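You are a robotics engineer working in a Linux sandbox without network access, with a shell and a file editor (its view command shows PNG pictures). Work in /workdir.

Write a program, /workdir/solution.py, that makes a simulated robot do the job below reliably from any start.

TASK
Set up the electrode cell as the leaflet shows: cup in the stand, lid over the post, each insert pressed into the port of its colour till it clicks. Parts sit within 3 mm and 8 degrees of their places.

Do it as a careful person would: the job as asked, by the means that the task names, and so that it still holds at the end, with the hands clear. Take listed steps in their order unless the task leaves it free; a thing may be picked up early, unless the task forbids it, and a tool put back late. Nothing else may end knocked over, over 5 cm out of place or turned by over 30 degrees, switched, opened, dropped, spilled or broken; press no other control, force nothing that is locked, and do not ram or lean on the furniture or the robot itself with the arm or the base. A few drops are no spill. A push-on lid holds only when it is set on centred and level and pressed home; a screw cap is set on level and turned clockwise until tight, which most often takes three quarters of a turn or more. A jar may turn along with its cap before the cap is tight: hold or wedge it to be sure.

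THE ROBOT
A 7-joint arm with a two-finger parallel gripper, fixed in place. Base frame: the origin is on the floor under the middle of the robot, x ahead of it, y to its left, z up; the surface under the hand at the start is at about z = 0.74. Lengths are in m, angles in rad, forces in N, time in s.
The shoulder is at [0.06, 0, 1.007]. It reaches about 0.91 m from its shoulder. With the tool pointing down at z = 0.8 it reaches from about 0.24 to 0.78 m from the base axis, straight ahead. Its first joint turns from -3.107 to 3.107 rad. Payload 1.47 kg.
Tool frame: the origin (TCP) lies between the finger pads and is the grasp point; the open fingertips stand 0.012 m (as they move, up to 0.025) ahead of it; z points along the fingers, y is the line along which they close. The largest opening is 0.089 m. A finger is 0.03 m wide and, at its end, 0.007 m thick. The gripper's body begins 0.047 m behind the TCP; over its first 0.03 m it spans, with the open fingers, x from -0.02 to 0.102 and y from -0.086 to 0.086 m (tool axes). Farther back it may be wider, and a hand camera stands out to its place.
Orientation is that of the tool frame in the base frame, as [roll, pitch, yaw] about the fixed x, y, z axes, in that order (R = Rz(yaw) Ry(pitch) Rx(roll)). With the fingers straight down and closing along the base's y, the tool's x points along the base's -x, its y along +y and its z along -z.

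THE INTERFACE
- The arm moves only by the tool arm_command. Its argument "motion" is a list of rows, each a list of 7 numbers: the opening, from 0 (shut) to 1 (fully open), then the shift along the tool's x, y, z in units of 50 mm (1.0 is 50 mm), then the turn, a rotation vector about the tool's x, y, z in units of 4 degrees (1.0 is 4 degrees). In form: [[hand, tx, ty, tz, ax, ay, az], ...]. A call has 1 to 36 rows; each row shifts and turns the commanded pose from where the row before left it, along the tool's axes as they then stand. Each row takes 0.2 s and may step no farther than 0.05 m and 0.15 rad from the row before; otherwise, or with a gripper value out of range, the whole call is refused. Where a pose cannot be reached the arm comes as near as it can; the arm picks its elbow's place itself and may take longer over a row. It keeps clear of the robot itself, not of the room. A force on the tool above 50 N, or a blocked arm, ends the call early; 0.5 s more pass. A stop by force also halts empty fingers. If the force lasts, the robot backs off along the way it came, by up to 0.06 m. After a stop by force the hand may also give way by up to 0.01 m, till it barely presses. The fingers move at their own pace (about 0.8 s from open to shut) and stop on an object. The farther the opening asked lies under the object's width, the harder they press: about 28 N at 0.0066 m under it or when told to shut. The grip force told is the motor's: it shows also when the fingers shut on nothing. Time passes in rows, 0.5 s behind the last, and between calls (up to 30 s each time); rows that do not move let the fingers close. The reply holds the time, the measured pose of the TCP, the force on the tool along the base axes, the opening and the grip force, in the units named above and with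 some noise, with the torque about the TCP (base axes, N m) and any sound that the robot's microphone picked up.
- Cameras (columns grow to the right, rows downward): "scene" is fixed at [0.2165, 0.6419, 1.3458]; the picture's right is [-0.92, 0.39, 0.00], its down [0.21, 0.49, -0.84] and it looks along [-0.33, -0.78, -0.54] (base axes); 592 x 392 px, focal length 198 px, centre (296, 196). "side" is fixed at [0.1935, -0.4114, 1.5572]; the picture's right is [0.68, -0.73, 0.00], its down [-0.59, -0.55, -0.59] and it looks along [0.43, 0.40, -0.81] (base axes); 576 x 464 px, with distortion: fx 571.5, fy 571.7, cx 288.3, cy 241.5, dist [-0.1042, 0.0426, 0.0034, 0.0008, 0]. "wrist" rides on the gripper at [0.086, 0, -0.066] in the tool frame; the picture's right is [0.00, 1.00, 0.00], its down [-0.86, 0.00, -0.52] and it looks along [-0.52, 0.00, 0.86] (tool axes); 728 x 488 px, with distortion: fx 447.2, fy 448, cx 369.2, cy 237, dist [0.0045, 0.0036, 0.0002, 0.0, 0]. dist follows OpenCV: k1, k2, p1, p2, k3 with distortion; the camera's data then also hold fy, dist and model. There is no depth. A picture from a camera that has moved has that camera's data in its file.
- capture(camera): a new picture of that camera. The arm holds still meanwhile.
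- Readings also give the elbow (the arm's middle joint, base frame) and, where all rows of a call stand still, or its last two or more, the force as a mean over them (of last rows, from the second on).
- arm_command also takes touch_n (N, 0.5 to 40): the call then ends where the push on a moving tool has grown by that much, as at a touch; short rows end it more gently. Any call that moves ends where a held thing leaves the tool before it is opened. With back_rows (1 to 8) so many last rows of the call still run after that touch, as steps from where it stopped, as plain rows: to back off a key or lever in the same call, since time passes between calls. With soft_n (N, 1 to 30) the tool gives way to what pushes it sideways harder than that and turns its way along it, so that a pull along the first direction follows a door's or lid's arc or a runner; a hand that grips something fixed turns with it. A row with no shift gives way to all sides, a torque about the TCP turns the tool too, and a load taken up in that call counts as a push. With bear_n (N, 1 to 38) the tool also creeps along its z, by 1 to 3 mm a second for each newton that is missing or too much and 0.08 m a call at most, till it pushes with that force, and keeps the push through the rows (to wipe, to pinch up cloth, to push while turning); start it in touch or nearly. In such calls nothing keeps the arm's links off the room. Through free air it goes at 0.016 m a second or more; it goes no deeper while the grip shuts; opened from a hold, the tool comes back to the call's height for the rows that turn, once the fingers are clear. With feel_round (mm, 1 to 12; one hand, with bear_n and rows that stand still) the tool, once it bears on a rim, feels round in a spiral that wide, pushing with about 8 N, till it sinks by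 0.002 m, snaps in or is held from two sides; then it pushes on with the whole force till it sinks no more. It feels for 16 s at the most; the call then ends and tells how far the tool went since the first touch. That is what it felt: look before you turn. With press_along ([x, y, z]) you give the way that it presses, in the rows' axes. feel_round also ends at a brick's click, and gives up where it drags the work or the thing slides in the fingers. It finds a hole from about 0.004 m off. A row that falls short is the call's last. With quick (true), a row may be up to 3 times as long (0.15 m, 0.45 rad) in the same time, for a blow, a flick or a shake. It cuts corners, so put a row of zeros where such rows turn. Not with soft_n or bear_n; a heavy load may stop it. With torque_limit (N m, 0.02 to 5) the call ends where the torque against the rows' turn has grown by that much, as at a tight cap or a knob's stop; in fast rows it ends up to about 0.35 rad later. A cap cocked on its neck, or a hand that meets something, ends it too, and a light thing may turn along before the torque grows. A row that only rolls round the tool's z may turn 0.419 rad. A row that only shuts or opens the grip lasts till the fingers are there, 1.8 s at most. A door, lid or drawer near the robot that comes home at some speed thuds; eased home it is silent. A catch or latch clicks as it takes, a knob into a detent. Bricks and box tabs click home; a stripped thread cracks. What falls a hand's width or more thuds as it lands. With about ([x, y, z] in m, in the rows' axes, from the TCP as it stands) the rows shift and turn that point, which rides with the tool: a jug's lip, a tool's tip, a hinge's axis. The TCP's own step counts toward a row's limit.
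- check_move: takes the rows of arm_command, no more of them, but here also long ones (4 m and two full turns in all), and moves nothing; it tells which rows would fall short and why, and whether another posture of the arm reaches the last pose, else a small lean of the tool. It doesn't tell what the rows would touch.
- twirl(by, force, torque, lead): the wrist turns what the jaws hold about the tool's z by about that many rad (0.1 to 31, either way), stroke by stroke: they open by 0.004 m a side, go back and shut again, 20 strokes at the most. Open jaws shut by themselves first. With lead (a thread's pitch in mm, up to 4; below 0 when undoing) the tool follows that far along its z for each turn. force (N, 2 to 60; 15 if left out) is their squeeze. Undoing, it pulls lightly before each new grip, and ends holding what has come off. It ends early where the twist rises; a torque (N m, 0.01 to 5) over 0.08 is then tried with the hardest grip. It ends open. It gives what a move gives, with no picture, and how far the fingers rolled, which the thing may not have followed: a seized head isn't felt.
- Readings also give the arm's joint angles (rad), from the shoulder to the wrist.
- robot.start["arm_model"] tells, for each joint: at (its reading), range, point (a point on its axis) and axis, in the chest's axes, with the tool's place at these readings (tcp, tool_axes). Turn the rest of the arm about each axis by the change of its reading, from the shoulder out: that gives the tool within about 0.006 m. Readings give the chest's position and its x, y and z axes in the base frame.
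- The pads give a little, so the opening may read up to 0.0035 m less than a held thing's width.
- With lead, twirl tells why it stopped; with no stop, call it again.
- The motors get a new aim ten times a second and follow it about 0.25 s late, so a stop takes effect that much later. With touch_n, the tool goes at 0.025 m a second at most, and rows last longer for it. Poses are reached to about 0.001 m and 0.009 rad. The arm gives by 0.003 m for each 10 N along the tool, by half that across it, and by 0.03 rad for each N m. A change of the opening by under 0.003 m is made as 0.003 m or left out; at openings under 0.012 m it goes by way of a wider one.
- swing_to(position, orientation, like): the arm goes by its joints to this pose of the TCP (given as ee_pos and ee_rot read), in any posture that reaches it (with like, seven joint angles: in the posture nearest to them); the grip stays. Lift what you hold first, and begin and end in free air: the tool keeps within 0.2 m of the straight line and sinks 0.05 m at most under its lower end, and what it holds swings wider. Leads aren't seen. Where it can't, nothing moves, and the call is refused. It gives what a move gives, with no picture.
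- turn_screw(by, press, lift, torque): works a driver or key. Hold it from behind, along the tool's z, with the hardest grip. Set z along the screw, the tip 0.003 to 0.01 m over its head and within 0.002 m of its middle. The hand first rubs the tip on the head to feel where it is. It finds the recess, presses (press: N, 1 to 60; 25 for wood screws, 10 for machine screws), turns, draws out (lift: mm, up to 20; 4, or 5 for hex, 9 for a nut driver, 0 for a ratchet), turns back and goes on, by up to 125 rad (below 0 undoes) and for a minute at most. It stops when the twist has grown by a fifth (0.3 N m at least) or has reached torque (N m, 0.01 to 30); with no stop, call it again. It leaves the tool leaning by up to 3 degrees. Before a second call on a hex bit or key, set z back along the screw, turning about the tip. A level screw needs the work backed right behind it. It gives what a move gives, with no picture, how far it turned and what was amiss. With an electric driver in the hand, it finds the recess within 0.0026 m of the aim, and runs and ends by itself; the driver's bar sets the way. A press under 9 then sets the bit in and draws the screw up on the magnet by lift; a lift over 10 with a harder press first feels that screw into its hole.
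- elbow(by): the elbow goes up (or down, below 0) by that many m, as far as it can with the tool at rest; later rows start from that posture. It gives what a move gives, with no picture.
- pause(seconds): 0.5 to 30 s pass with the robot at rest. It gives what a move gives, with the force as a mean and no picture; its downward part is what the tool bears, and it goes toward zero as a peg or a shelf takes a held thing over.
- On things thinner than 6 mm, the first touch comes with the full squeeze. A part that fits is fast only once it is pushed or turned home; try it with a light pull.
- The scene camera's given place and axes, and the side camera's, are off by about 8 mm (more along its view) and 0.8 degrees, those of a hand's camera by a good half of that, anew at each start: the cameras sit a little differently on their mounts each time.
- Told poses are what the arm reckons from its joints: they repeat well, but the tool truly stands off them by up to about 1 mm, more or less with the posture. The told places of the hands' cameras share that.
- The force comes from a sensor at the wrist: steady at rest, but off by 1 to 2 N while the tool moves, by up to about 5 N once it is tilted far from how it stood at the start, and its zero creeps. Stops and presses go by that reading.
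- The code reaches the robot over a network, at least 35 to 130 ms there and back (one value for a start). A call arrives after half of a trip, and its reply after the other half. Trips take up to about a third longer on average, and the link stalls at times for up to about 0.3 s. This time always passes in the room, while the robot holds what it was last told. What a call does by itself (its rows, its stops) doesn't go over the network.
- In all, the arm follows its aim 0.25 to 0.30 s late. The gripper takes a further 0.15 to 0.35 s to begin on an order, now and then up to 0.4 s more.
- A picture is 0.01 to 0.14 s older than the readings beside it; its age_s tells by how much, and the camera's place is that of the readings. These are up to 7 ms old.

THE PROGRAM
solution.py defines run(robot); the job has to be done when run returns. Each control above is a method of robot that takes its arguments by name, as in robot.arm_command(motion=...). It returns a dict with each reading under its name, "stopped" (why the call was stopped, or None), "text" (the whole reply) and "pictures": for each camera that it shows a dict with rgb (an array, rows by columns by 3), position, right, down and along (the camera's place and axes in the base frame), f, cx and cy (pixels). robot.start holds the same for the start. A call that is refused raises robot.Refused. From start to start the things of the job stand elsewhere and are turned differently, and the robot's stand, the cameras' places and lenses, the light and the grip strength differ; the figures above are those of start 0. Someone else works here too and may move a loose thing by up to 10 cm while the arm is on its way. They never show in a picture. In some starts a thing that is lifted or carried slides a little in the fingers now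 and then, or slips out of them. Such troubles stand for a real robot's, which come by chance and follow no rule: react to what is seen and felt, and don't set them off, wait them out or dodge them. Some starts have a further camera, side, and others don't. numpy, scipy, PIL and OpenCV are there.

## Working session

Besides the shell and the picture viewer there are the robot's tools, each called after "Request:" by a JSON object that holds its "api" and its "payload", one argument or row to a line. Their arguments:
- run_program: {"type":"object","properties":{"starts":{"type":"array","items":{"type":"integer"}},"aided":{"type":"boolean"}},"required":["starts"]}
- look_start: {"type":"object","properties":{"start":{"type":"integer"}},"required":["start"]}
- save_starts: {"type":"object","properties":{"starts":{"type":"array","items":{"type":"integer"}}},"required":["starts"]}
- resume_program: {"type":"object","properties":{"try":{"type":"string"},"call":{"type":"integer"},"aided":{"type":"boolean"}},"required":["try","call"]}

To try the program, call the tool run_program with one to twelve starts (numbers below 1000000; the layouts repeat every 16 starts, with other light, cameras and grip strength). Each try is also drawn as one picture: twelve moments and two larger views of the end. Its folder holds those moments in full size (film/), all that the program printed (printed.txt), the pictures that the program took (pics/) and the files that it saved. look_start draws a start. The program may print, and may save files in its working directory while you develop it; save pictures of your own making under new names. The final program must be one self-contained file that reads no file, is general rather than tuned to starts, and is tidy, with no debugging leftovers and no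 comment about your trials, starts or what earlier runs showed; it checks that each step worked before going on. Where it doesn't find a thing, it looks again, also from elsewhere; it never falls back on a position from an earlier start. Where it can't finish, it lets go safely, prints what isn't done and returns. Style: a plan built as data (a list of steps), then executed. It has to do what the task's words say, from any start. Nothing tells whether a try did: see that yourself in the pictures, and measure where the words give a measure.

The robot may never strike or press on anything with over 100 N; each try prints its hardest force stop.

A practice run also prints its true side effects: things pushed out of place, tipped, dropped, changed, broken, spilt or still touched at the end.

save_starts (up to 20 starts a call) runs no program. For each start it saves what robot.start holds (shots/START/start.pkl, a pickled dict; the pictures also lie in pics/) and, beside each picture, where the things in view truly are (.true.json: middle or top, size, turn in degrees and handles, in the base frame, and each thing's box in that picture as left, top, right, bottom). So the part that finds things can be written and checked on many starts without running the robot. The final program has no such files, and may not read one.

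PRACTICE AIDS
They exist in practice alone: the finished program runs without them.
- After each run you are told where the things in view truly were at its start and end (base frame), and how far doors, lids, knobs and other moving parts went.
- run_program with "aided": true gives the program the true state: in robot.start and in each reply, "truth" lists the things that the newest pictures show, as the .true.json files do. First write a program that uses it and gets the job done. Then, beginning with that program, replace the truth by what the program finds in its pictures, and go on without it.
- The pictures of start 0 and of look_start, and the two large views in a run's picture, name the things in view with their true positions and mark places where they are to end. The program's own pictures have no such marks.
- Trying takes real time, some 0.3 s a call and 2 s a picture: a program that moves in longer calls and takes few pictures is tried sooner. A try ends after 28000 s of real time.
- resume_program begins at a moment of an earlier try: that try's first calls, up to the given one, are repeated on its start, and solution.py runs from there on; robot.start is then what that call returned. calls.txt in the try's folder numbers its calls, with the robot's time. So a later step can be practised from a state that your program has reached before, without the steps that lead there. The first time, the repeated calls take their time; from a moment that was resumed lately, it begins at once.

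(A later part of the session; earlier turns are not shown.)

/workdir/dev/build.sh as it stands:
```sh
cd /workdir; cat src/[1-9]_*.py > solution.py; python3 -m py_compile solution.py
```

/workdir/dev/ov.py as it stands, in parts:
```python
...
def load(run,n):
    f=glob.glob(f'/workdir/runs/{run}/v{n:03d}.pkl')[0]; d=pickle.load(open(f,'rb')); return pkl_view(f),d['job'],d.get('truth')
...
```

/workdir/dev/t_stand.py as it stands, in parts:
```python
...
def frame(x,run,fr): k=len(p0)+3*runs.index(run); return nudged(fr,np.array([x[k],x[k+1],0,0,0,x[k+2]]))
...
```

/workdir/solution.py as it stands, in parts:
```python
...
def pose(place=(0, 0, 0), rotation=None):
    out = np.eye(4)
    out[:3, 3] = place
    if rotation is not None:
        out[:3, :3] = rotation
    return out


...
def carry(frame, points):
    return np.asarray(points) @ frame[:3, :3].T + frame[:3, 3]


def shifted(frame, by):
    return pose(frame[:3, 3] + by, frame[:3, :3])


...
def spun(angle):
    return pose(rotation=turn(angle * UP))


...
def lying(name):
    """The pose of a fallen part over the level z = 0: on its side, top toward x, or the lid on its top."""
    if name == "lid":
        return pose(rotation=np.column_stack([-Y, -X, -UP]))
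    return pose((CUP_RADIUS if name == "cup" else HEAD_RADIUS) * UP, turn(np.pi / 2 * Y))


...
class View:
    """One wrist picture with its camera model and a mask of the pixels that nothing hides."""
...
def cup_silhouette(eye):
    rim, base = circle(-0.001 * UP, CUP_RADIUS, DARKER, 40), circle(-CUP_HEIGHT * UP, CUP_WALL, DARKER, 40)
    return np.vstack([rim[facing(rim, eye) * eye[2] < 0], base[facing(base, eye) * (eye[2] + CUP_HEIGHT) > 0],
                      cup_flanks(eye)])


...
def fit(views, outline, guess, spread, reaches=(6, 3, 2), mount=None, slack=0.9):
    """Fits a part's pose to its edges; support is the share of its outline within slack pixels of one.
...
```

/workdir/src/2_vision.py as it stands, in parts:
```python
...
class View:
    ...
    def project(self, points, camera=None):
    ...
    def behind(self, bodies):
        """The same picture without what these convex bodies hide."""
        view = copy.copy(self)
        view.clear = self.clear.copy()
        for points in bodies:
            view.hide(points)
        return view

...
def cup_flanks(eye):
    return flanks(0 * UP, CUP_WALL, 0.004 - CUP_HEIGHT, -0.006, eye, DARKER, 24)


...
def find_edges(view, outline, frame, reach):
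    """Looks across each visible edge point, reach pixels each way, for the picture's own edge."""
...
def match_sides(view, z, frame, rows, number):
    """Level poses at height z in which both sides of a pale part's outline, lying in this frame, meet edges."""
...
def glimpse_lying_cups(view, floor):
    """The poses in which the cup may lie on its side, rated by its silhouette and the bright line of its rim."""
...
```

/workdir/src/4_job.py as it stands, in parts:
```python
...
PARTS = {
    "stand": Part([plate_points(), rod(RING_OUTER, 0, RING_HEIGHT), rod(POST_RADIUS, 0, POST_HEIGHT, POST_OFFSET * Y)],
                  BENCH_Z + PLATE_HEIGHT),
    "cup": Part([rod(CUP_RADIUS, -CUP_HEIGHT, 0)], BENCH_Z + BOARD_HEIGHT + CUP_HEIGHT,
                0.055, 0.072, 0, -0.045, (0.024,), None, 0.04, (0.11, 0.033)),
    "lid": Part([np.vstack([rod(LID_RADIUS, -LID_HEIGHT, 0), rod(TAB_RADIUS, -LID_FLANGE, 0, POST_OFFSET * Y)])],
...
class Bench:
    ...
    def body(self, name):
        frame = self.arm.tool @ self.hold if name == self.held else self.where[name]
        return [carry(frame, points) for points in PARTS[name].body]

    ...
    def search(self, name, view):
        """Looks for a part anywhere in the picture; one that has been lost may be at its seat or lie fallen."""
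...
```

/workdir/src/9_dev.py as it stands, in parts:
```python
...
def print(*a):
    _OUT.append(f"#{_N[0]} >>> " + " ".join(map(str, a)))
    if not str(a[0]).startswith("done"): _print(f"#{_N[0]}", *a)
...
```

View /tmp/a.png

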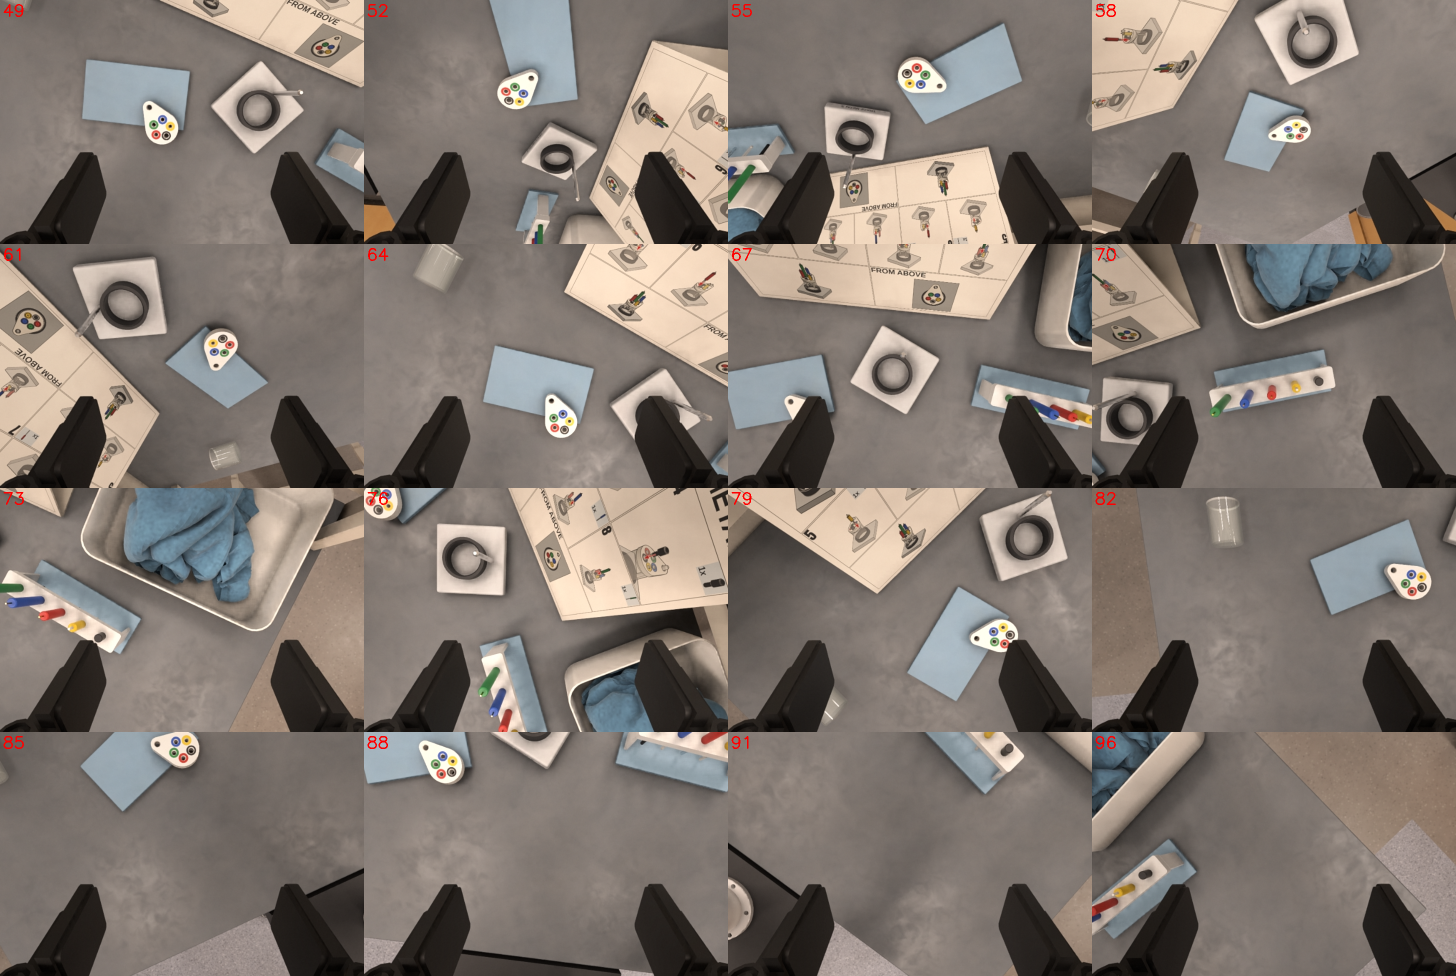

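View /tmp/b.png

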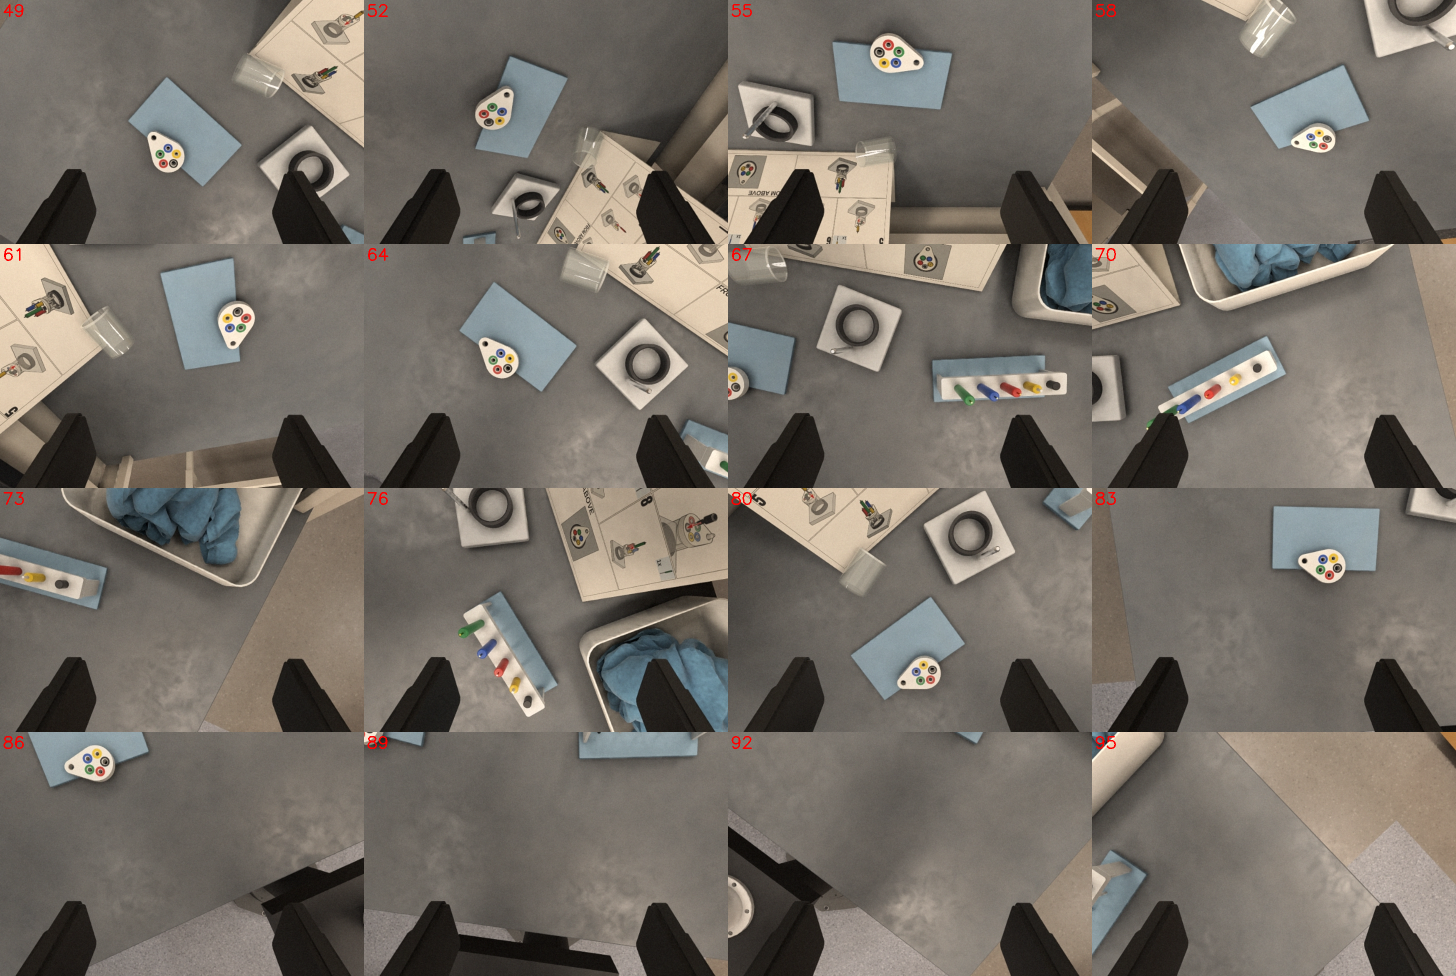

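```bash
cd /workdir; sed -n 1,217p src/2_vision.py
```

```text
# ---------------------------------------------------------------- pictures

class Mount:
    """Where the wrist camera sits in the tool frame: first as told, then as calibrated."""

    def __init__(self, picture, tool):
        left, _, right = np.linalg.svd(np.column_stack([picture[k] for k in ("right", "down", "along")]))
        self.seat = inverse(tool) @ pose(picture["position"], left @ right)


class View:
    """One wrist picture with its camera model and a mask of the pixels that nothing hides."""

    def __init__(self, picture, mount, tool, opening):
        rgb = picture["rgb"].astype(np.float32)
        grey = np.median(rgb[: rgb.shape[0] * 2 // 3: 4, ::4].reshape(-1, 3), axis=0)
        self.image = cv2.GaussianBlur(rgb * (grey.mean() / np.maximum(grey, 1)).astype(np.float32), (0, 0), 0.7)
        self.focal = np.array([picture["f"], picture.get("fy", picture["f"])])
        self.centre = np.array([picture["cx"], picture["cy"]]) - 0.5
        self.lens = np.array(picture.get("dist", np.zeros(5)), float)
        self.mount, self.tool, self.brightness = mount, tool, grey.mean()
        self.clear = np.zeros(rgb.shape[:2], np.uint8)
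        self.clear[3:-3, 3:-3] = 1
        for ranges in finger_boxes(opening):
            self.hide(carry(tool, box(*ranges)))

    @property
    def camera(self):
        return self.tool @ self.mount.seat

    def project(self, points, camera=None):
        q = carry(inverse(self.camera if camera is None else camera), points)
        depth = np.maximum(q[..., 2], 0.01)
        x, y = np.clip(q[..., 0] / depth, -3, 3), np.clip(q[..., 1] / depth, -3, 3)
        k1, k2, p1, p2, k3 = self.lens
        r2 = x * x + y * y
        gain = 1 + r2 * (k1 + r2 * (k2 + r2 * k3))
        bent = np.stack([x * gain + 2 * p1 * x * y + p2 * (r2 + 2 * x * x),
                         y * gain + 2 * p2 * x * y + p1 * (r2 + 2 * y * y)], -1)
        return bent * self.focal + self.centre

    def on_plane(self, pixels, z):
        """Where the rays of these pixels meet the level plane at height z."""
        flat = (np.asarray(pixels, float).reshape(-1, 1, 2) - self.centre) / self.focal
        flat = cv2.undistortPoints(flat, np.eye(3), self.lens).reshape(-1, 2)
        rays = np.column_stack([flat, np.ones(len(flat))]) @ self.camera[:3, :3].T
        eye = self.camera[:3, 3]
        return eye + rays * ((z - eye[2]) / np.minimum(rays[:, 2:], -0.05))

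    def scale_at(self, point):
        """Pixels per metre at this point."""
        return self.focal[0] / max(carry(inverse(self.camera), point)[2], 0.01)

    def hide(self, points):
        """Marks the outline of this convex body as hiding what lies behind it."""
        hull = cv2.convexHull(np.round(self.project(points)).astype(np.int32))
        cv2.fillConvexPoly(self.clear, hull, 0)
        cv2.polylines(self.clear, [hull], True, 0, 3)

    def behind(self, bodies):
        """The same picture without what these convex bodies hide."""
        view = copy.copy(self)
        view.clear = self.clear.copy()
        for points in bodies:
            view.hide(points)
        return view

    def sees(self, pixels):
        height, width = self.clear.shape
        return self.clear[np.clip(np.round(pixels[..., 1]), 0, height - 1).astype(int),
                          np.clip(np.round(pixels[..., 0]), 0, width - 1).astype(int)] > 0

    def sample(self, pixels):
        return cv2.remap(self.image, pixels.astype(np.float32), None, cv2.INTER_CUBIC,
                         borderMode=cv2.BORDER_REPLICATE)

    def plan(self, z, cell):
        """The picture redrawn from straight above at height z, with a mask of what is seen and each cell's place."""
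        height, width = self.clear.shape
        corners = self.on_plane(box((0, width), (0, height), (0,))[:, :2], z)
        eye = self.camera[:3, 3]
        low, high = np.maximum(corners.min(0), eye - 0.55), np.minimum(corners.max(0), eye + 0.55)
        xs, ys = np.meshgrid(np.arange(low[0], high[0], cell), np.arange(low[1], high[1], cell))
        places = np.dstack([xs, ys, np.full_like(xs, z)])
        pixels = self.project(places)
        return self.sample(pixels), self.sees(pixels), places

    def blobs(self, colour, shade=0.55):
        """The pixels of each patch of an insert's colour; black is what is under this share of the usual brightness."""
        hue, saturation, value = cv2.split(cv2.cvtColor(self.image, cv2.COLOR_RGB2HSV))
        if colour == "black":
            around = cv2.morphologyEx(value, cv2.MORPH_CLOSE, np.ones((45, 45), np.uint8))
            mask = (value < np.maximum(shade * self.brightness, 0.38 * around)) & (saturation * value < 25)
            mask = cv2.morphologyEx(mask.astype(np.uint8), cv2.MORPH_CLOSE, np.ones((7, 7), np.uint8)) > 0
        else:
            off = np.abs((hue - INSERTS[colour].hue + 180) % 360 - 180)
            spread = {"yellow": 14, "red": 20, "blue": 14, "green": 35}[colour]
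            mask = (off < spread) & (saturation > (0.33 if colour == "yellow" else 0.2)) & (saturation * value > 18)
        _, labels, stats, _ = cv2.connectedComponentsWithStats((mask & (self.clear > 0)).astype(np.uint8))
        return [np.argwhere(labels[top:top + rows, left:left + columns] == i)[:, ::-1] + (left, top)
                for i, (left, top, columns, rows, area) in enumerate(stats) if i and area >= 25]


# ---------------------------------------------------------------- outlines
# An outline gives, for an eye in the part's frame, rows of: a point on a visible edge, the
# direction across the edge, the direction along it, and how the colour changes across it.

BRIGHTER, DARKER, EITHER = np.ones(3), -np.ones(3), np.zeros(3)


def edge(points, across, along, change):
    return np.hstack(np.broadcast_arrays(points, across, along, change))


def circle(centre, radius, change, count=36, arc=(0, 360)):
    out = spoke(np.radians(arc[0] + (np.arange(count) + 0.5) / count * (arc[1] - arc[0])))
    return edge(centre + radius * out, out, np.cross(UP, out), change)


def segment(start, end, across, change, count):
    points = np.linspace(start, end, count)
    return edge(points, across, unit(points[-1] - points[0]), change)


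def facing(rows, eye):
    """How squarely each edge's wall faces the eye, from -1 to 1."""
    return (unit(eye - rows[:, :3]) * rows[:, 3:6]).sum(1)


def flanks(centre, radius, low, high, eye, change, count):
    """The two side edges of a cylinder along z."""
    toward = (eye - centre)[:2]
    half = np.arccos(min(radius / (np.linalg.norm(toward) + 1e-9), 1.0))
    outs = spoke(np.arctan2(toward[1], toward[0]) + np.array([half, -half]))
    rows = np.vstack([segment(centre + radius * out + low * UP, centre + radius * out + high * UP, out, change, count)
                      for out in outs])
    return rows if np.linalg.norm(toward) > 3 * radius else rows[:0]


def crossing(rows, eye, z):
    """How far from the z axis the line of sight of each edge point passes height z."""
    rays = rows[:, :3] - eye
    return np.linalg.norm((eye + rays * ((z - eye[2]) / rays[:, 2:3]))[:, :2], axis=1)


def passing(rows, eye, low, high, radius):
    """The edge points whose line of sight passes clear of a rod along z."""
    axis = np.outer(np.linspace(low, high, 12), UP) - eye
    return rows[np.linalg.norm(np.cross(axis, unit(rows[:, None, :3] - eye)), axis=2).min(1) > radius]


def lid_outline(eye, filled=()):
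    slant = np.degrees(np.arcsin((LID_RADIUS - TAB_RADIUS) / POST_OFFSET))
    face = -LID_FLANGE * UP * (eye[2] < 0)
    tab = face + POST_OFFSET * Y
    rows = [circle(face, LID_RADIUS, DARKER, 60, (180 - slant, 360 + slant)),
            circle(tab, TAB_RADIUS, DARKER, 18, (slant, 180 - slant))]
    for out in spoke(np.radians([slant, 180 - slant])):
        rows.append(segment(face + LID_RADIUS * out, tab + TAB_RADIUS * out, out, DARKER, 14))
    if eye[2] < 0:
        rows += [circle(face + port(colour)[:3, 3], part.stem_radius + 0.0005, BRIGHTER, 16)
                 for colour, part in INSERTS.items()]
        return np.vstack(rows + [circle(tab, POST_HOLE, BRIGHTER, 16)])
    for colour, part in INSERTS.items():
        rows.append(circle(port(colour)[:3, 3], PORT_RADIUS, BRIGHTER))
        if colour not in filled:
            rows.append(circle(port(colour)[:3, 3], part.port_bore, DARKER, 12))
    return np.vstack(rows)


def cup_outline(_eye):
    return np.vstack([circle(0 * UP, CUP_RADIUS, DARKER, 72), circle(0 * UP, CUP_BORE, BRIGHTER, 72)])


def stand_outline(eye, empty=True):
    top, foot = circle(RING_HEIGHT * UP, RING_OUTER, BRIGHTER, 60), circle(0 * UP, RING_OUTER, BRIGHTER, 60)
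    rows = [top[facing(top, eye) < 0], foot[facing(foot, eye) > 0.05],
            flanks(POST_OFFSET * Y, POST_RADIUS, 0.03, POST_HEIGHT - 0.005, eye, EITHER, 12)]
    for out in spoke(np.arange(4) * np.pi / 2):
        middle, half = PLATE_SHIFT * Y + PLATE_HALF * out - 0.001 * UP, 0.05 * np.cross(UP, out)
        rows.append(segment(middle - half, middle + half, out, DARKER, 30))
    if empty:
        lip = circle((RING_HEIGHT - 0.002) * UP, RING_INNER, DARKER, 60)
        floor = circle(0 * UP, RING_INNER, DARKER, 60)
        rows += [lip[crossing(lip, eye, 0) < RING_INNER - 0.002],
                 floor[crossing(floor, eye, RING_HEIGHT) < RING_INNER - 0.002]]
    return np.vstack(rows)


def paler(colour):
    """The change of colour on leaving an insert's head."""
    if INSERTS[colour].hue is None:
        return BRIGHTER
    rgb = cv2.cvtColor(np.float32([[[INSERTS[colour].hue, 1, 1]]]), cv2.COLOR_HSV2RGB)[0, 0]
    return rgb.mean() - rgb


def head_outline(colour, eye, flank_points=20):
    head, change = INSERTS[colour].head - 0.0005, paler(colour)
    foot, top = circle(0 * UP, HEAD_RADIUS, change), circle(head * UP, HEAD_RADIUS, change)
    sign = np.sign(eye[2] - head / 2)
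    return np.vstack([flanks(0 * UP, HEAD_RADIUS, 0.001, head - 0.001, eye, change, flank_points),
                      foot[sign * facing(foot, eye) > 0.03], top[sign * facing(top, eye) < 0]])


def insert_outline(colour, eye):
    part = INSERTS[colour]
    tip = circle((0.001 - part.stem) * UP, part.stem_radius, EITHER, 36)
    stem = flanks(0 * UP, part.stem_radius, 0.002 - part.stem, -0.008, eye, EITHER, 7)
    return np.vstack([head_outline(colour, eye, 7), stem, tip[facing(tip, eye) * (eye[2] + part.stem) > 0]])


def cup_flanks(eye):
    return flanks(0 * UP, CUP_WALL, 0.004 - CUP_HEIGHT, -0.006, eye, DARKER, 24)
```

```bash
cd /workdir; sed -n 236,470p src/2_vision.py
```

```text
# ---------------------------------------------------------------- fitting outlines to edges

def find_edges(view, outline, frame, reach):
    """Looks across each visible edge point, reach pixels each way, for the picture's own edge."""
    rows = outline(carry(inverse(frame), view.camera[:3, 3]))
    pixels = view.project(carry(frame, rows[:, :3]))
    visible = view.sees(pixels)
    rows, pixels = rows[visible], pixels[visible]
    if not len(rows):
        return np.zeros((0, 3)), np.zeros((0, 2)), np.zeros((0, 2)), np.zeros(0, bool)
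    along = view.project(carry(frame, rows[:, :3] + 1e-4 * rows[:, 6:9])) - pixels
    across = view.project(carry(frame, rows[:, :3] + 1e-4 * rows[:, 3:6])) - pixels
    normal = unit(along[:, ::-1] * (1, -1))
    normal *= np.where((normal * across).sum(1, keepdims=True) < 0, -1, 1)
    steps = np.arange(-reach - 1, reach + 1.01, 0.5)
    profile = view.sample(pixels[:, None] + steps[:, None] * normal[:, None])
    slope, steps = profile[:, 2:] - profile[:, :-2], steps[1:-1]
    strength = np.linalg.norm(slope, axis=2) * ((slope * rows[:, None, 9:]).sum(2) >= 0)
    before, here, after = strength[:, :-2], strength[:, 1:-1], strength[:, 2:]
    peaks = np.where((here >= before) & (here >= after), here, 0)
    best = np.argmax(np.sqrt(peaks) * np.exp(-0.5 * (steps[1:-1] / (1.3 * reach)) ** 2), axis=1)
    before, here, after, peak = (a[np.arange(len(rows)), best] for a in (before, here, after, peaks))
    offset = steps[1:-1][best] + 0.25 * np.clip((before - after) / np.minimum(before - 2 * here + after, -1e-6), -1, 1)
    return rows[:, :3], pixels + offset[:, None] * normal, normal, peak > 7


def robust_solve(misfit, start, spread, noise, rounds=4):
    """Gauss-Newton with Cauchy weights and a Gaussian prior about zero."""
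    value = start.copy()
    for _ in range(rounds):
        errors = misfit(value)
        slopes = np.column_stack([(misfit(value + 1e-5 * step) - errors) / 1e-5 for step in np.eye(len(value))])
        weighted = slopes.T / (1 + (errors / noise) ** 2) / noise ** 2
        value -= np.linalg.solve(weighted @ slopes + np.diag(spread ** -2.0), weighted @ errors + value / spread ** 2)
    return value


FREE = np.array([0.02, 0.02, 0.02, 0.5, 0.5, 0.5])
UPRIGHT = np.array([0.02, 0.02, 0.002, 1e-4, 1e-4, 0.5])
ROUND = np.array([0.02, 0.02, 0.01, 0.3, 0.3, 1e-4])
STANDING = np.array([0.01, 0.01, 0.0005, 0.003, 0.003, 1e-4])
SWAYING = np.array([0.01, 0.01, 0.002, 0.07, 0.07, 1e-4])
HELD = np.array([0.0004, 0.0007, 0.0004, 0.005, 0.005, 1e-4])
LYING = np.array([0.0001, 0.02, 0.02, 0.5, 0.02, 1e-4])
ROLLED = np.array([0.0002, 0.02, 0.02, 0.5, 0.005, 1e-4])
SLID = np.array([0.002, 0.0007, 0.002, 0.005, 0.04, 1e-4])
MOUNT_SPREAD = np.array([0.008, 0.008, 0.008, 0.015, 0.015, 0.015])
Sighting = namedtuple("Sighting", "frame support count")


def fit(views, outline, guess, spread, reaches=(6, 3, 2), mount=None, slack=0.9):
    """Fits a part's pose to its edges; support is the share of its outline within slack pixels of one.

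    spread tells how far the pose may stray from the guess, along and about the guess's own
    axes. With a mount given, the camera's place on the hand is fitted too.
    """
    spread = np.concatenate([spread, MOUNT_SPREAD]) if mount else np.asarray(spread, float)
    value, told = np.zeros(len(spread)), views[0].mount.seat

    def unpack(v):
        return guess @ nudged(np.eye(4), v[:6]), told @ nudged(np.eye(4), v[6:]) if mount else told

    def misfit(v):
        frame, seat = unpack(v)
        return np.concatenate([((view.project(carry(frame, points), view.tool @ seat) - pixels) * normal).sum(1)[ok]
                               for view, (points, pixels, normal, ok) in zip(views, edges)])

    for reach in reaches:
        edges = [find_edges(view, outline, unpack(value)[0], reach) for view in views]
        value = robust_solve(misfit, value, spread, max(0.4, reach / 4))
        if mount:
            mount.seat = unpack(value)[1]
    count = sum(len(ok) for *_, ok in edges)
    return Sighting(unpack(value)[0], float((np.abs(misfit(value)) < slack).sum() / max(count, 1)), count)


# ---------------------------------------------------------------- finding the parts

def best_of(sightings, support, count):
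    good = [s for s in sightings if s.support >= support and s.count >= count]
    return max(good, key=lambda s: s.support * np.sqrt(s.count), default=None)


def peaks_of(score, places, number, apart):
    """The places of the highest scores, at least apart cells from each other."""
    score, out = score.copy(), []
    for _ in range(number):
        _, _, _, (column, row) = cv2.minMaxLoc(score)
        out.append(places[row, column])
        cv2.circle(score, (column, row), apart, float(score.min()), -1)
    return out


def find_lid(view, z):
    """Finds the lid, top face about at height z, by the pattern of its coloured rings."""
    rings = []
    for colour in COLOURS:
        for pixels in view.blobs(colour):
            places = view.on_plane(pixels, z)
            middle = (places.min(0) + places.max(0)) / 2
            if 0.5 < np.linalg.norm(places - middle, axis=1).max() / PORT_RADIUS < 1.8:
                rings.append((colour, middle))
    sightings = []
    for (first, a), (second, b) in itertools.combinations(rings, 2):
        side = port(second)[:3, 3] - port(first)[:3, 3]
        if first == second or not 0.65 < np.linalg.norm(b - a) / np.linalg.norm(side) < 1.45:
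            continue
        if any(np.linalg.norm(s.frame[:3, 3] - a) < 0.03 and s.support > 0.7 for s in sightings):
            continue
        rotation = turn_onto(unit(side), unit(b - a))
        guess = pose((a + b) / 2 - rotation @ (port(first)[:3, 3] + side / 2), rotation)
        matched = [(port(c)[:3, 3], p) for c, p in rings if np.linalg.norm((guess @ port(c))[:3, 3] - p) < 0.009]
        if len(matched) < 3:
            continue
        points, pixels = np.array([m[0] for m in matched]), view.project(np.array([m[1] for m in matched]))
        change = robust_solve(lambda v: (view.project(carry(nudged(guess, v), points)) - pixels).ravel(),
                              np.zeros(6), np.array([0.02, 0.02, 0.01, 0.2, 0.2, 0.5]), 1.0, 8)
        sightings.append(fit([view], lid_outline, nudged(guess, change), FREE, (5, 4, 3, 2)))
    return best_of([s for s in sightings if not has_fallen(s.frame) and abs(s.frame[2, 3] - z) < 0.04], 0.6, 150)


def find_cup(view, z):
    """Finds the cup, rim about at height z, by its rim: a thin bright ring."""
    cell = 0.001
    rgb, seen, places = view.plan(z, cell)
    ridge = cv2.morphologyEx(rgb.mean(2), cv2.MORPH_TOPHAT, cv2.getStructuringElement(cv2.MORPH_ELLIPSE, (7, 7)))
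    ridge = np.minimum(ridge, 25) * seen
    rim, scores = (CUP_RADIUS + CUP_BORE) / 2 / cell * spoke(np.linspace(0, 2 * np.pi, 200)), []
    for stretch, way in [(0, X), *itertools.product((-0.14, 0.14), spoke(np.arange(4) * np.pi / 4))]:
        points = np.round(rim + stretch * np.outer(rim @ way, way) + 40).astype(int)
        ring = np.zeros((81, 81), np.float32)
        ring[points[:, 1], points[:, 0]] = 1
        kernel = (cv2.GaussianBlur(ring, (0, 0), 0.8) - cv2.GaussianBlur(ring, (0, 0), 5)) / ring.sum()
        scores.append(cv2.filter2D(ridge, -1, kernel))
    sightings = []
    for place in peaks_of(np.max(scores, axis=0), places, 3, 20):
        for slope in [0 * X, *(0.2 * spoke(np.arange(4) * np.pi / 2))]:
            sightings.append(fit([view], cup_outline, pose(place, turn(slope)), ROUND, (6, 4, 3, 2)))
            if sightings[-1].support > 0.85:
                break
    return best_of([s for s in sightings if tilt(s.frame) < 0.6 and abs(s.frame[2, 3] - z) < 0.03], 0.7, 90)


def find_stand(view, floor, outline):
    """Finds the stand by its dark ring, then its turn by the plate and the post."""
    cell = 0.002
    rgb, seen, places = view.plan(floor + RING_HEIGHT * 0.8, cell)
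    grey = np.where(seen, rgb.mean(2), np.median(rgb[seen]))
    radius = np.hypot(*np.mgrid[-28:29, -28:29]) * cell
    ring, around = (radius > RING_INNER) & (radius < RING_OUTER), (radius > 0.041) & (radius < 0.052)
    score = cv2.filter2D(grey, -1, (around / around.sum() - ring / ring.sum()).astype(np.float32))
    sightings = []
    for place in peaks_of(score, places, 3, 20):
        trials = [fit([view], outline, pose((*place[:2], floor), turn(angle * UP)), UPRIGHT, (8, 5))
                  for angle in np.arange(6) * np.pi / 12]
        square = max(trials, key=lambda s: s.support).frame
        trials = [fit([view], outline, square @ spun(angle), UPRIGHT, (9, 5, 3, 2))
                  for angle in np.arange(4) * np.pi / 2]
        sightings.append(max(trials, key=lambda s: s.support))
    return best_of(sightings, 0.74, 140)


def find_standing(view, z, colour, spread=STANDING):
    """Finds an insert that stands in a hole with the foot of its head at height z; any sway is left out of its pose."""
    sightings = []
    for pixels in view.blobs(colour):
        middle = view.on_plane(pixels.mean(0), z + INSERTS[colour].head / 2)[0]
        area = len(pixels) / view.scale_at(middle) ** 2
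        if HEAD_RADIUS ** 2 < area < 3 * HEAD_RADIUS * (INSERTS[colour].head + 0.02):
            seen = fit([view], partial(head_outline, colour), pose((*middle[:2], z)), spread, (8, 5, 3, 2))
            if tilt(seen.frame) < 0.25:
                sightings.append(seen._replace(frame=pose(seen.frame[:3, 3])))
    return best_of(sightings, 0.75, 30)


def find_loose(views, floor, colour):
    """Finds an insert on its side, or the stopper on its stem, on something about at the height floor.

    One pose has to fit pictures from two places: that gives the height, and no drawing passes.
    """
    view, part, guesses = views[0], INSERTS[colour], []
    length = part.head if colour in COLOURS else part.head + part.stem
    for pixels in view.blobs(colour) + ([] if colour in COLOURS else view.blobs(colour, 0.72)):
        places = view.on_plane(pixels, floor + HEAD_RADIUS)
        middle = places.mean(0)
        if not 0.25 < len(pixels) / view.scale_at(middle) ** 2 / (2 * HEAD_RADIUS * length) < 1.8:
            continue
        along = np.linalg.svd(places - middle, full_matrices=False)[2][0]
        for way in (along, -along):
            reach = (places - middle) @ way
            foot = middle + ((reach.max() + reach.min() + length) / 2 - part.head) * way
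            guess = shifted(spun(np.arctan2(way[1], way[0])), (*foot[:2], floor)) @ lying(colour)
            guesses.append((guess, LYING + (0.015, 0, 0, 0, 0, 0)))
        if colour not in COLOURS:
            foot = view.on_plane(pixels.mean(0), floor + part.stem + 0.004)[0] - 0.004 * UP
            guesses.append((pose(foot), STANDING + (0, 0, 0.015, 0, 0, 0)))
    sightings = [fit(views, partial(fallen_outline, colour), guess, spread, (7, 5, 3, 2, 2), slack=1.2)
                 for guess, spread in guesses]
    whole = [seen for seen in sightings if -0.012 < seen.frame[2, 3] - floor < 0.04
             and all(len(find_edges(v, partial(fallen_outline, colour), seen.frame, 2)[0]) > 35 for v in views)]
    return best_of(whole, 0.75 if colour in COLOURS else 0.84, 0)


def match_sides(view, z, frame, rows, number):
    """Level poses at height z in which both sides of a pale part's outline, lying in this frame, meet edges."""
    cell, half = 0.002, 45
    rgb, seen, places = view.plan(z, cell)
    slope = np.dstack(np.gradient(cv2.GaussianBlur(rgb.min(2), (0, 0), 0.8))[::-1])
    slope *= (seen / (np.linalg.norm(slope, axis=2) + 2))[..., None]
    points, inward = carry(frame, rows[:, :3]), rows[:, 3:6] @ frame[:3, :3].T * rows[:, 9:10]

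    def match(spot, side):
        cells = np.round(carry(spot, points[side])[:, :2] / cell).astype(int) + half
        kernel = np.zeros((2 * half + 1, 2 * half + 1, 2), np.float32)
        np.add.at(kernel, (cells[:, 1], cells[:, 0]), carry(spot, inward[side])[:, :2])
        return sum(cv2.filter2D(slope[..., i], -1, kernel[..., i]) for i in range(2))

    spots = [spun(angle) for angle in np.arange(36) * np.pi / 18]
    scores = [np.minimum(match(spot, points[:, 1] < 0), match(spot, points[:, 1] > 0)) for spot in spots]
    peaks = peaks_of(np.max(scores, axis=0), np.dstack([places, np.argmax(scores, axis=0)]), number, 12)
    return [shifted(spots[int(best)], place) for *place, best in peaks]


def find_upturned_lid(view, floor):
    """Finds the lid on its top, about at the height floor: its outline without the coloured rings."""
    def is_plain(frame):
        ports = view.project(carry(frame, PORT_CIRCLE * spoke(np.linspace(0, 2 * np.pi, 60))))
        return np.mean(np.ptp(view.sample(ports[None]), axis=2) > 40) < 0.1

    sightings = [fit([view], lid_outline, spot @ shifted(lying("lid"), -LID_FLANGE * UP), FREE, (7, 5, 3, 2), slack=1.5)
                 for spot in match_sides(view, floor + LID_FLANGE, lying("lid"), lid_outline(-UP), 5)]
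    return best_of([s for s in sightings if abs(s.frame[2, 3] - floor) < 0.05 and is_plain(s.frame)], 0.8, 100)


def glimpse_lying_cups(view, floor):
```

```bash
cd /workdir; python3 - <<'E'
import glob,pickle,re,os
for r in sorted(glob.glob('runs/*_start*')):
    t=''
    for f in ('notes.txt','printed.txt'):
        if os.path.exists(f'{r}/{f}'): t+=open(f'{r}/{f}').read()
    if re.search(r"cup in the stand: .*(left|drop|DROP|not found)",t):
        vs=sorted(glob.glob(r+'/v*.pkl')); info=[]
        for f in vs[:60]:
            d=pickle.load(open(f,'rb'))
            if 'cup' in d.get('job',{}).get('fell',{}) and 'cup' not in d['job']['seated']:
                c=[(t['centre'],t.get('tilt')) for t in d.get('truth') or [] if 'cup' in t['name']]
                if c and (not info or info[-1][1]!=c[0]): info.append((f[-7:-4],c[0]))
        print(r,len(vs),len(glob.glob(r+'/pics/*.png')),info[:5],'NOTFOUND' if 'not found' in t else '')
E
```

```text
runs/012_start32 24 27 [('050', ([0.672, 0.092, 0.767], 90))] 
runs/012_start33 37 40 [('052', ([0.647, 0.288, 0.767], 90)), ('074', ([0.376, 0.187, 0.767], 90))] 
runs/012_start38 18 21 [('050', ([0.633, 0.339, 0.776], 90))] 
runs/012_start44 27 30 [('052', ([0.702, 0.343, 0.775], 90))] 
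runs/015_start75 31 34 [('047', ([0.589, 0.417, 0.783], 0)), ('058', ([0.589, 0.417, 0.823], 0)), ('062', ([0.639, 0.096, 0.908], 0)), ('065', ([0.639, 0.097, 0.83], 0))] 
runs/015_start79 81 84 [('070', ([0.573, 0.312, 0.768], 90))] NOTFOUND
runs/016_start80 125 128 [('050', ([0.422, 0.283, 0.768], 90))] NOTFOUND
runs/016_start81 52 55 [('055', ([0.617, 0.214, 0.779], 170)), ('088', ([0.618, 0.215, 0.779], 170)), ('194', ([0.618, 0.215, 0.779], 169))] 
runs/016_start82 136 139 [('051', ([0.666, 0.485, 0.768], 90)), ('090', ([0.322, 0.335, 0.768], 90)), ('112', ([0.324, 0.335, 0.768], 90)), ('134', ([0.319, 0.329, 0.768], 90)), ('157', ([0.321, 0.333, 0.767], 90))] NOTFOUND
runs/016_start83 19 22 [('050', ([0.732, 0.077, 0.775], 0)), ('059', ([0.732, 0.077, 0.815], 0)), ('063', ([0.711, -0.064, 0.907], 0)), ('066', ([0.711, -0.064, 0.83], 0))] 
runs/016_start86 125 128 [('051', ([0.598, 0.243, 0.794], 90))] NOTFOUND
runs/016_start88 147 150 [('051', ([0.466, 0.229, 0.768], 90)), ('188', ([0.32, 0.338, 0.768], 90)), ('214', ([0.318, 0.322, 0.768], 90))] NOTFOUND
runs/016_start92 20 23 [('053', ([0.72, 0.238, 0.802], 0)), ('066', ([0.72, 0.239, 0.841], 0)), ('070', ([0.734, 0.089, 0.908], 0)), ('073', ([0.735, 0.088, 0.83], 0))] 
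runs/016_start95 35 38 [('062', ([0.656, 0.347, 0.775], 90)), ('102', ([0.417, 0.219, 0.768], 90)), ('128', ([0.421, 0.21, 0.775], 0)), ('137', ([0.421, 0.21, 0.815], 0)), ('141', ([0.651, 0.035, 0.907], 0))] 
runs/017_start201 0 62 [] 
runs/017_start208 0 49 [] 
runs/020_start124 85 88 [('048', ([0.684, 0.34, 0.78], 15)), ('057', ([0.684, 0.339, 0.82], 15)), ('061', ([0.734, 0.088, 0.909], 0)), ('064', ([0.734, 0.088, 0.83], 0))] 
runs/021_start307 0 51 [] 
runs/026_start301 35 38 [('049', ([0.702, 0.291, 0.768], 90)), ('073', ([0.307, 0.359, 0.768], 90)), ('096', ([0.31, 0.347, 0.775], 0)), ('108', ([0.313, 0.34, 0.775], 0)), ('117', ([0.313, 0.34, 0.815], 0))] 
runs/029_start330 26 29 [('055', ([0.73, 0.25, 0.768], 90)), ('082', ([0.443, 0.196, 0.768], 90)), ('105', ([0.444, 0.182, 0.775], 0)), ('114', ([0.444, 0.183, 0.815], 0)), ('118', ([0.672, 0.136, 0.906], 0))] 
runs/029_start338 157 160 [('053', ([0.824, 0.728, 0.767], 90))] NOTFOUND
runs/033_start353 157 160 [('049', ([0.639, 0.559, 0.768], 90))] NOTFOUND
runs/033_start359 157 160 [('049', ([0.758, 0.345, 0.767], 90))] NOTFOUND
```

```bash
cd /workdir; ls dev; sh dev/build.sh; cat > dev/cups.py <<'E'
import sys,glob,pickle,types,numpy as np,cv2
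sys.path.insert(0,'/workdir')
import solution as S
RUNS='012_start32 012_start33 012_start38 012_start44 015_start79 016_start80 016_start82 016_start86 016_start88 016_start95 026_start301 029_start330 033_start353 033_start359'.split()
def view_of(d):
    p=dict(d); p['rgb']=cv2.imdecode(d['rgb'],1)
    tool=S.pose(d['ee_pos'],S.Rotation.from_euler('xyz',d['ee_rot']).as_matrix())
    return S.View(p,types.SimpleNamespace(seat=d['seat']),tool,d['grip_width'])
def cases():
    out=[]
    for r in RUNS:
        cur=None
        for f in sorted(glob.glob(f'/workdir/runs/{r}/v*.pkl'))[:75]:
            d=pickle.load(open(f,'rb')); j=d.get('job',{})
            if 'cup' not in j.get('fell',{}) or j.get('held'): continue
            c=[t for t in d.get('truth') or [] if 'cup' in t['name']]
            if c and (cur is None or np.linalg.norm(np.array(c[0]['centre'])-cur['centre'])>.0025):
                if cur is not None and len(cur['views'])==0: out.pop()
                cur=dict(run=r,centre=np.array(c[0]['centre']),tilt=c[0]['tilt'],yaw=c[0]['yaw'],views=[]); out.append(cur)
            if cur is not None and len(cur['views'])<16: cur['views'].append((int(f[-7:-4]),d))
    return [c for c in out if abs(c['tilt']-90)<12]
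if __name__=='__main__':
    C=cases(); good=[]
    for c in C:
        V=[view_of(d) for _,d in c['views']]
        def at(a): return S.shifted(S.spun(a),c['centre'])@S.pose(S.CUP_HEIGHT/2*S.X,S.lying('cup')[:3,:3])
        def out(eye):
            r=S.cup_silhouette(eye); r[:,9:]=0; return r
        s=max((S.fit(V,out,at(a),S.ROLLED*(1,.1,.1,.3,1,1),(4,3),slack=1.5) for a in np.arange(36)*np.pi/18),key=lambda s:s.support)
        c['frame']=s.frame; print(c['run'],c['centre'],len(V),c['yaw'],round(np.degrees(np.arctan2(s.frame[1,2],s.frame[0,2]))),round(s.support,2),s.count,np.round(1000*(S.carry(s.frame,-.035*S.UP)-c['centre']),1))
    pickle.dump(C,open('/workdir/dev/cups.pkl','wb'))
E
python3 dev/cups.py
```

```text
a.png
after.py
after2.py
b.png
base.py
build.sh
c.png
clean.py
crops.py
ed.py
g_lid.py
g_rk.py
g_st.py
g_st2.py
jv.py
lib.py
m0.npy
m_scene.png
m_side.png
m_wrist.png
mk_resume.py
mont.py
ov.py
pics.py
s_.py
show.py
stats.py
sumr.py
t1.py
t_black.py
t_calsim.py
t_cost.py
t_cup.py
t_cup2.py
t_dims.py
t_fallen.py
t_false.py
t_false2.py
t_find.py
t_grips.py
t_hand.py
t_hold.py
t_hold2.py
t_land.py
t_loose.py
t_plan.py
t_post.py
t_stand.py
t_tmp.py
vis0.py
x_drop.py
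x_giveup.py
x_land.py
x_resume.py
x_tight.py
012_start32 [0.672 0.092 0.767] 11 62.0 -29 0.69 749 [1.  0.6 0.5]
012_start33 [0.647 0.288 0.767] 2 153.0 63 0.71 174 [0.9 0.9 0.1]
012_start33 [0.376 0.187 0.767] 16 0.0 90 0.75 595 [-0.7 -0.2 -0.6]
012_start38 [0.633 0.339 0.776] 5 -17.0 73 0.75 424 [1.7 1.2 0.4]
012_start44 [0.702 0.343 0.775] 14 1.0 93 0.51 393 [0.3 0.8 0.2]
015_start79 [0.573 0.312 0.768] 16 100.0 -170 0.78 767 [-1.1 -2.3 -0.4]
016_start80 [0.422 0.283 0.768] 16 -41.0 -130 0.52 786 [-1.1 -1.5 -1.3]
016_start82 [0.666 0.485 0.768] 8 154.0 63 0.77 702 [-0.2  0.9 -0.5]
016_start82 [0.322 0.335 0.768] 8 48.0 -41 0.55 704 [ 0.7 -0.5 -0.2]
016_start82 [0.319 0.329 0.768] 4 48.0 -40 0.59 351 [ 0.5 -0.2 -0.2]
016_start82 [0.321 0.333 0.767] 4 48.0 -41 0.61 352 [ 0.4 -0.7  0.1]
016_start86 [0.598 0.243 0.794] 16 -19.0 -109 0.74 809 [ 0.2 -0.9  0.4]
016_start88 [0.466 0.229 0.768] 16 56.0 -33 0.63 904 [-1.5 -0.2  0.2]
016_start88 [0.32  0.338 0.768] 5 -133.0 140 0.56 440 [ 0.  -0.2  0.8]
016_start88 [0.318 0.322 0.768] 4 -133.0 -41 0.57 350 [ 0.8 -1.   0.2]
016_start88 [0.291 0.285 0.768] 7 -133.0 140 0.6 614 [ 0.1 -0.2  0.8]
016_start88 [0.325 0.328 0.768] 6 -133.0 -41 0.51 528 [ 0.4 -0.7  0.3]
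016_start95 [0.656 0.347 0.775] 8 5.0 97 0.44 698 [0.3 0.5 0.2]
016_start95 [0.417 0.219 0.768] 4 -153.0 -61 0.41 355 [ 0.4 -0.   0.5]
026_start301 [0.702 0.291 0.768] 3 86.0 -2 0.59 264 [ 1.3 -0.3  0.5]
026_start301 [0.307 0.359 0.768] 3 50.0 141 0.62 264 [ 1.   0.4 -0.1]
029_start330 [0.73  0.25  0.768] 4 -91.0 1 0.72 352 [ 0.6 -0.8 -0.1]
029_start330 [0.443 0.196 0.768] 3 -158.0 -69 0.6 264 [0.6 0.  0.1]
033_start353 [0.639 0.559 0.768] 16 91.0 2 0.79 338 [ 0.5 -1.5 -0.1]
033_start359 [0.758 0.345 0.767] 16 -167.0 103 0.7 681 [ 0.2 -0.2 -0.5]
```

```bash
cd /workdir; cat > dev/t_cups.py <<'E'
from cups import *
from multiprocessing import Pool
C=pickle.load(open('/workdir/dev/cups.pkl','rb'))
def one(c):
    row=[];crops=[]
    for n,d in c['views']:
        v=view_of(d).behind([S.carry(d['job']['where']['lid'],S.PARTS['lid'].body[0])])
        k=len(S.find_edges(v,S.cup_silhouette,c['frame'],2)[0])
        g=S.glimpse_lying_cups(v,.743)
        mid=lambda f:S.carry(f,-.035*S.UP)
        hit=[s for s in g if np.linalg.norm(mid(s.frame)-c['centre'])<.008]
        fl=[s for s in g if np.linalg.norm(mid(s.frame)-c['centre'])>=.008]
        if k>70:
            sp=S.match_sides(v,.743+S.CUP_RADIUS,S.pose(S.CUP_HEIGHT/2*S.X,S.lying('cup')[:3,:3]),S.cup_flanks(-S.X),12)
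            rk=[i for i,s in enumerate(sp) if np.linalg.norm((s[:3,3]-c['centre'])[:2])<.018 and abs(s[:3,0]@c['frame'][:3,2])>.95]
            row.append(f"{n}:r{rk[0] if rk else '-'}/{hit[0].support:.2f}" if hit else f"{n}:r{rk[0] if rk else '-'}/--")
            p=v.project(c['centre']).round().astype(int); im=cv2.copyMakeBorder(cv2.imdecode(d['rgb'],1)[:,:,::-1],70,70,70,70,0)
            cr=im[p[1]:p[1]+140,p[0]:p[0]+140].copy(); cv2.putText(cr,f"{c['run'][-3:]}:{n}"+('+' if hit else ''),(2,12),0,.4,(0,0,255),1); crops.append((bool(hit),cr))
        if fl: row.append(f"F{len(fl)}")
    return c['run']+' '+' '.join(row),crops
if __name__=='__main__':
    R=Pool(8).map(one,C); ims=[]
    for t,cr in R: print(t); ims+=[c for h,c in cr if not h and c.shape==(140,140,3)]
    ims=ims[:60]
    while len(ims)%10: ims.append(np.zeros_like(ims[0]))
    cv2.imwrite('/tmp/a.png',np.vstack([np.hstack(ims[i:i+10]) for i in range(0,len(ims),10)]))
E
cd dev; nproc; time OMP_NUM_THREADS=1 python3 t_cups.py
```

```text
2
012_start32 50:r1/0.74 53:r4/0.76 56:r2/0.77 59:r0/0.77 63:r0/0.87 67:r11/-- F3 F1 F1 104:r6/-- F2
012_start33 52:r0/0.89 57:r0/0.96
012_start33 74:r0/0.79 78:r0/0.90 81:r0/0.82 85:r0/0.85 F1 88:r0/0.79 91:r0/0.94 F4 F1
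012_start38 50:r0/-- 53:r0/-- 56:r0/-- 59:r0/-- F3 62:r9/-- F1
012_start44 52:r0/-- 55:r3/-- 61:r0/0.69 F2 64:r7/--
015_start79 73:r0/0.90 76:r0/0.76 82:r3/0.84 94:r0/0.79 97:r0/0.84 115:r0/0.86
016_start80 50:r0/0.72 53:r3/0.66 59:r0/0.70 62:r0/0.70 65:r0/0.65 F4 F2 83:r1/-- 86:r0/0.88 89:r0/0.73
016_start82 51:r0/0.76 54:r5/0.84 57:r0/-- 61:r0/0.98 65:r0/0.86 68:r1/0.93 71:r1/0.92 74:r0/0.97
016_start82 90:r0/0.79 94:r0/0.89 97:r0/0.94 100:r0/0.77 112:r0/0.80 116:r0/0.86 119:r0/0.94 122:r0/0.78
016_start82 134:r0/0.78 138:r0/0.81 141:r0/0.94 145:r0/0.81
016_start82 157:r0/0.81 161:r0/0.83 164:r0/0.92 168:r0/0.81
016_start86 F2 F1 F1 F1 F3 F1 F1
016_start88 51:r8/-- 54:r0/0.79 57:r0/0.95 60:r1/-- 63:r3/0.63 66:r0/0.68 F1 F1 84:r0/0.70 87:r0/0.98 90:r0/0.73
016_start88 188:r0/0.83 192:r0/0.73 196:r0/0.90 199:r0/0.97 202:r0/0.79
016_start88 214:r0/0.76 219:r0/0.91 222:r0/0.93 225:r0/0.80
016_start88 233:r0/0.85 236:r0/0.94 240:r1/0.81 244:r0/0.68 248:r0/0.92 251:r0/0.95 254:r0/0.82 F2
016_start88 269:r0/0.79 273:r0/0.91 276:r0/0.94 279:r0/0.70 291:r0/0.75 295:r0/0.85
016_start95 62:r0/0.66 65:r0/0.72 68:r0/0.67 71:r0/0.75 75:r0/-- 79:r0/0.80 82:r0/0.63 85:r0/--
016_start95 102:r0/0.78 106:r0/0.75 109:r0/0.72 112:r0/0.74
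026_start301 49:r0/0.77 52:r1/0.86 56:r0/0.86
026_start301 73:r0/0.97 77:r0/0.78 80:r0/0.98
029_start330 55:r0/0.88 58:r6/-- F1 61:r1/0.80 66:r0/0.97 F1
029_start330 82:r0/0.85 86:r0/0.70 89:r0/0.81
033_start353 61:r-/-- 64:r0/0.66 F4 82:r0/0.82
033_start359 49:r-/-- 52:r-/-- 55:r-/-- 58:r6/-- 61:r2/0.75 64:r11/-- 67:r-/-- F2 80:r-/-- F1
real	3m2.385s
user	5m38.486s
sys	0m4.853s
```

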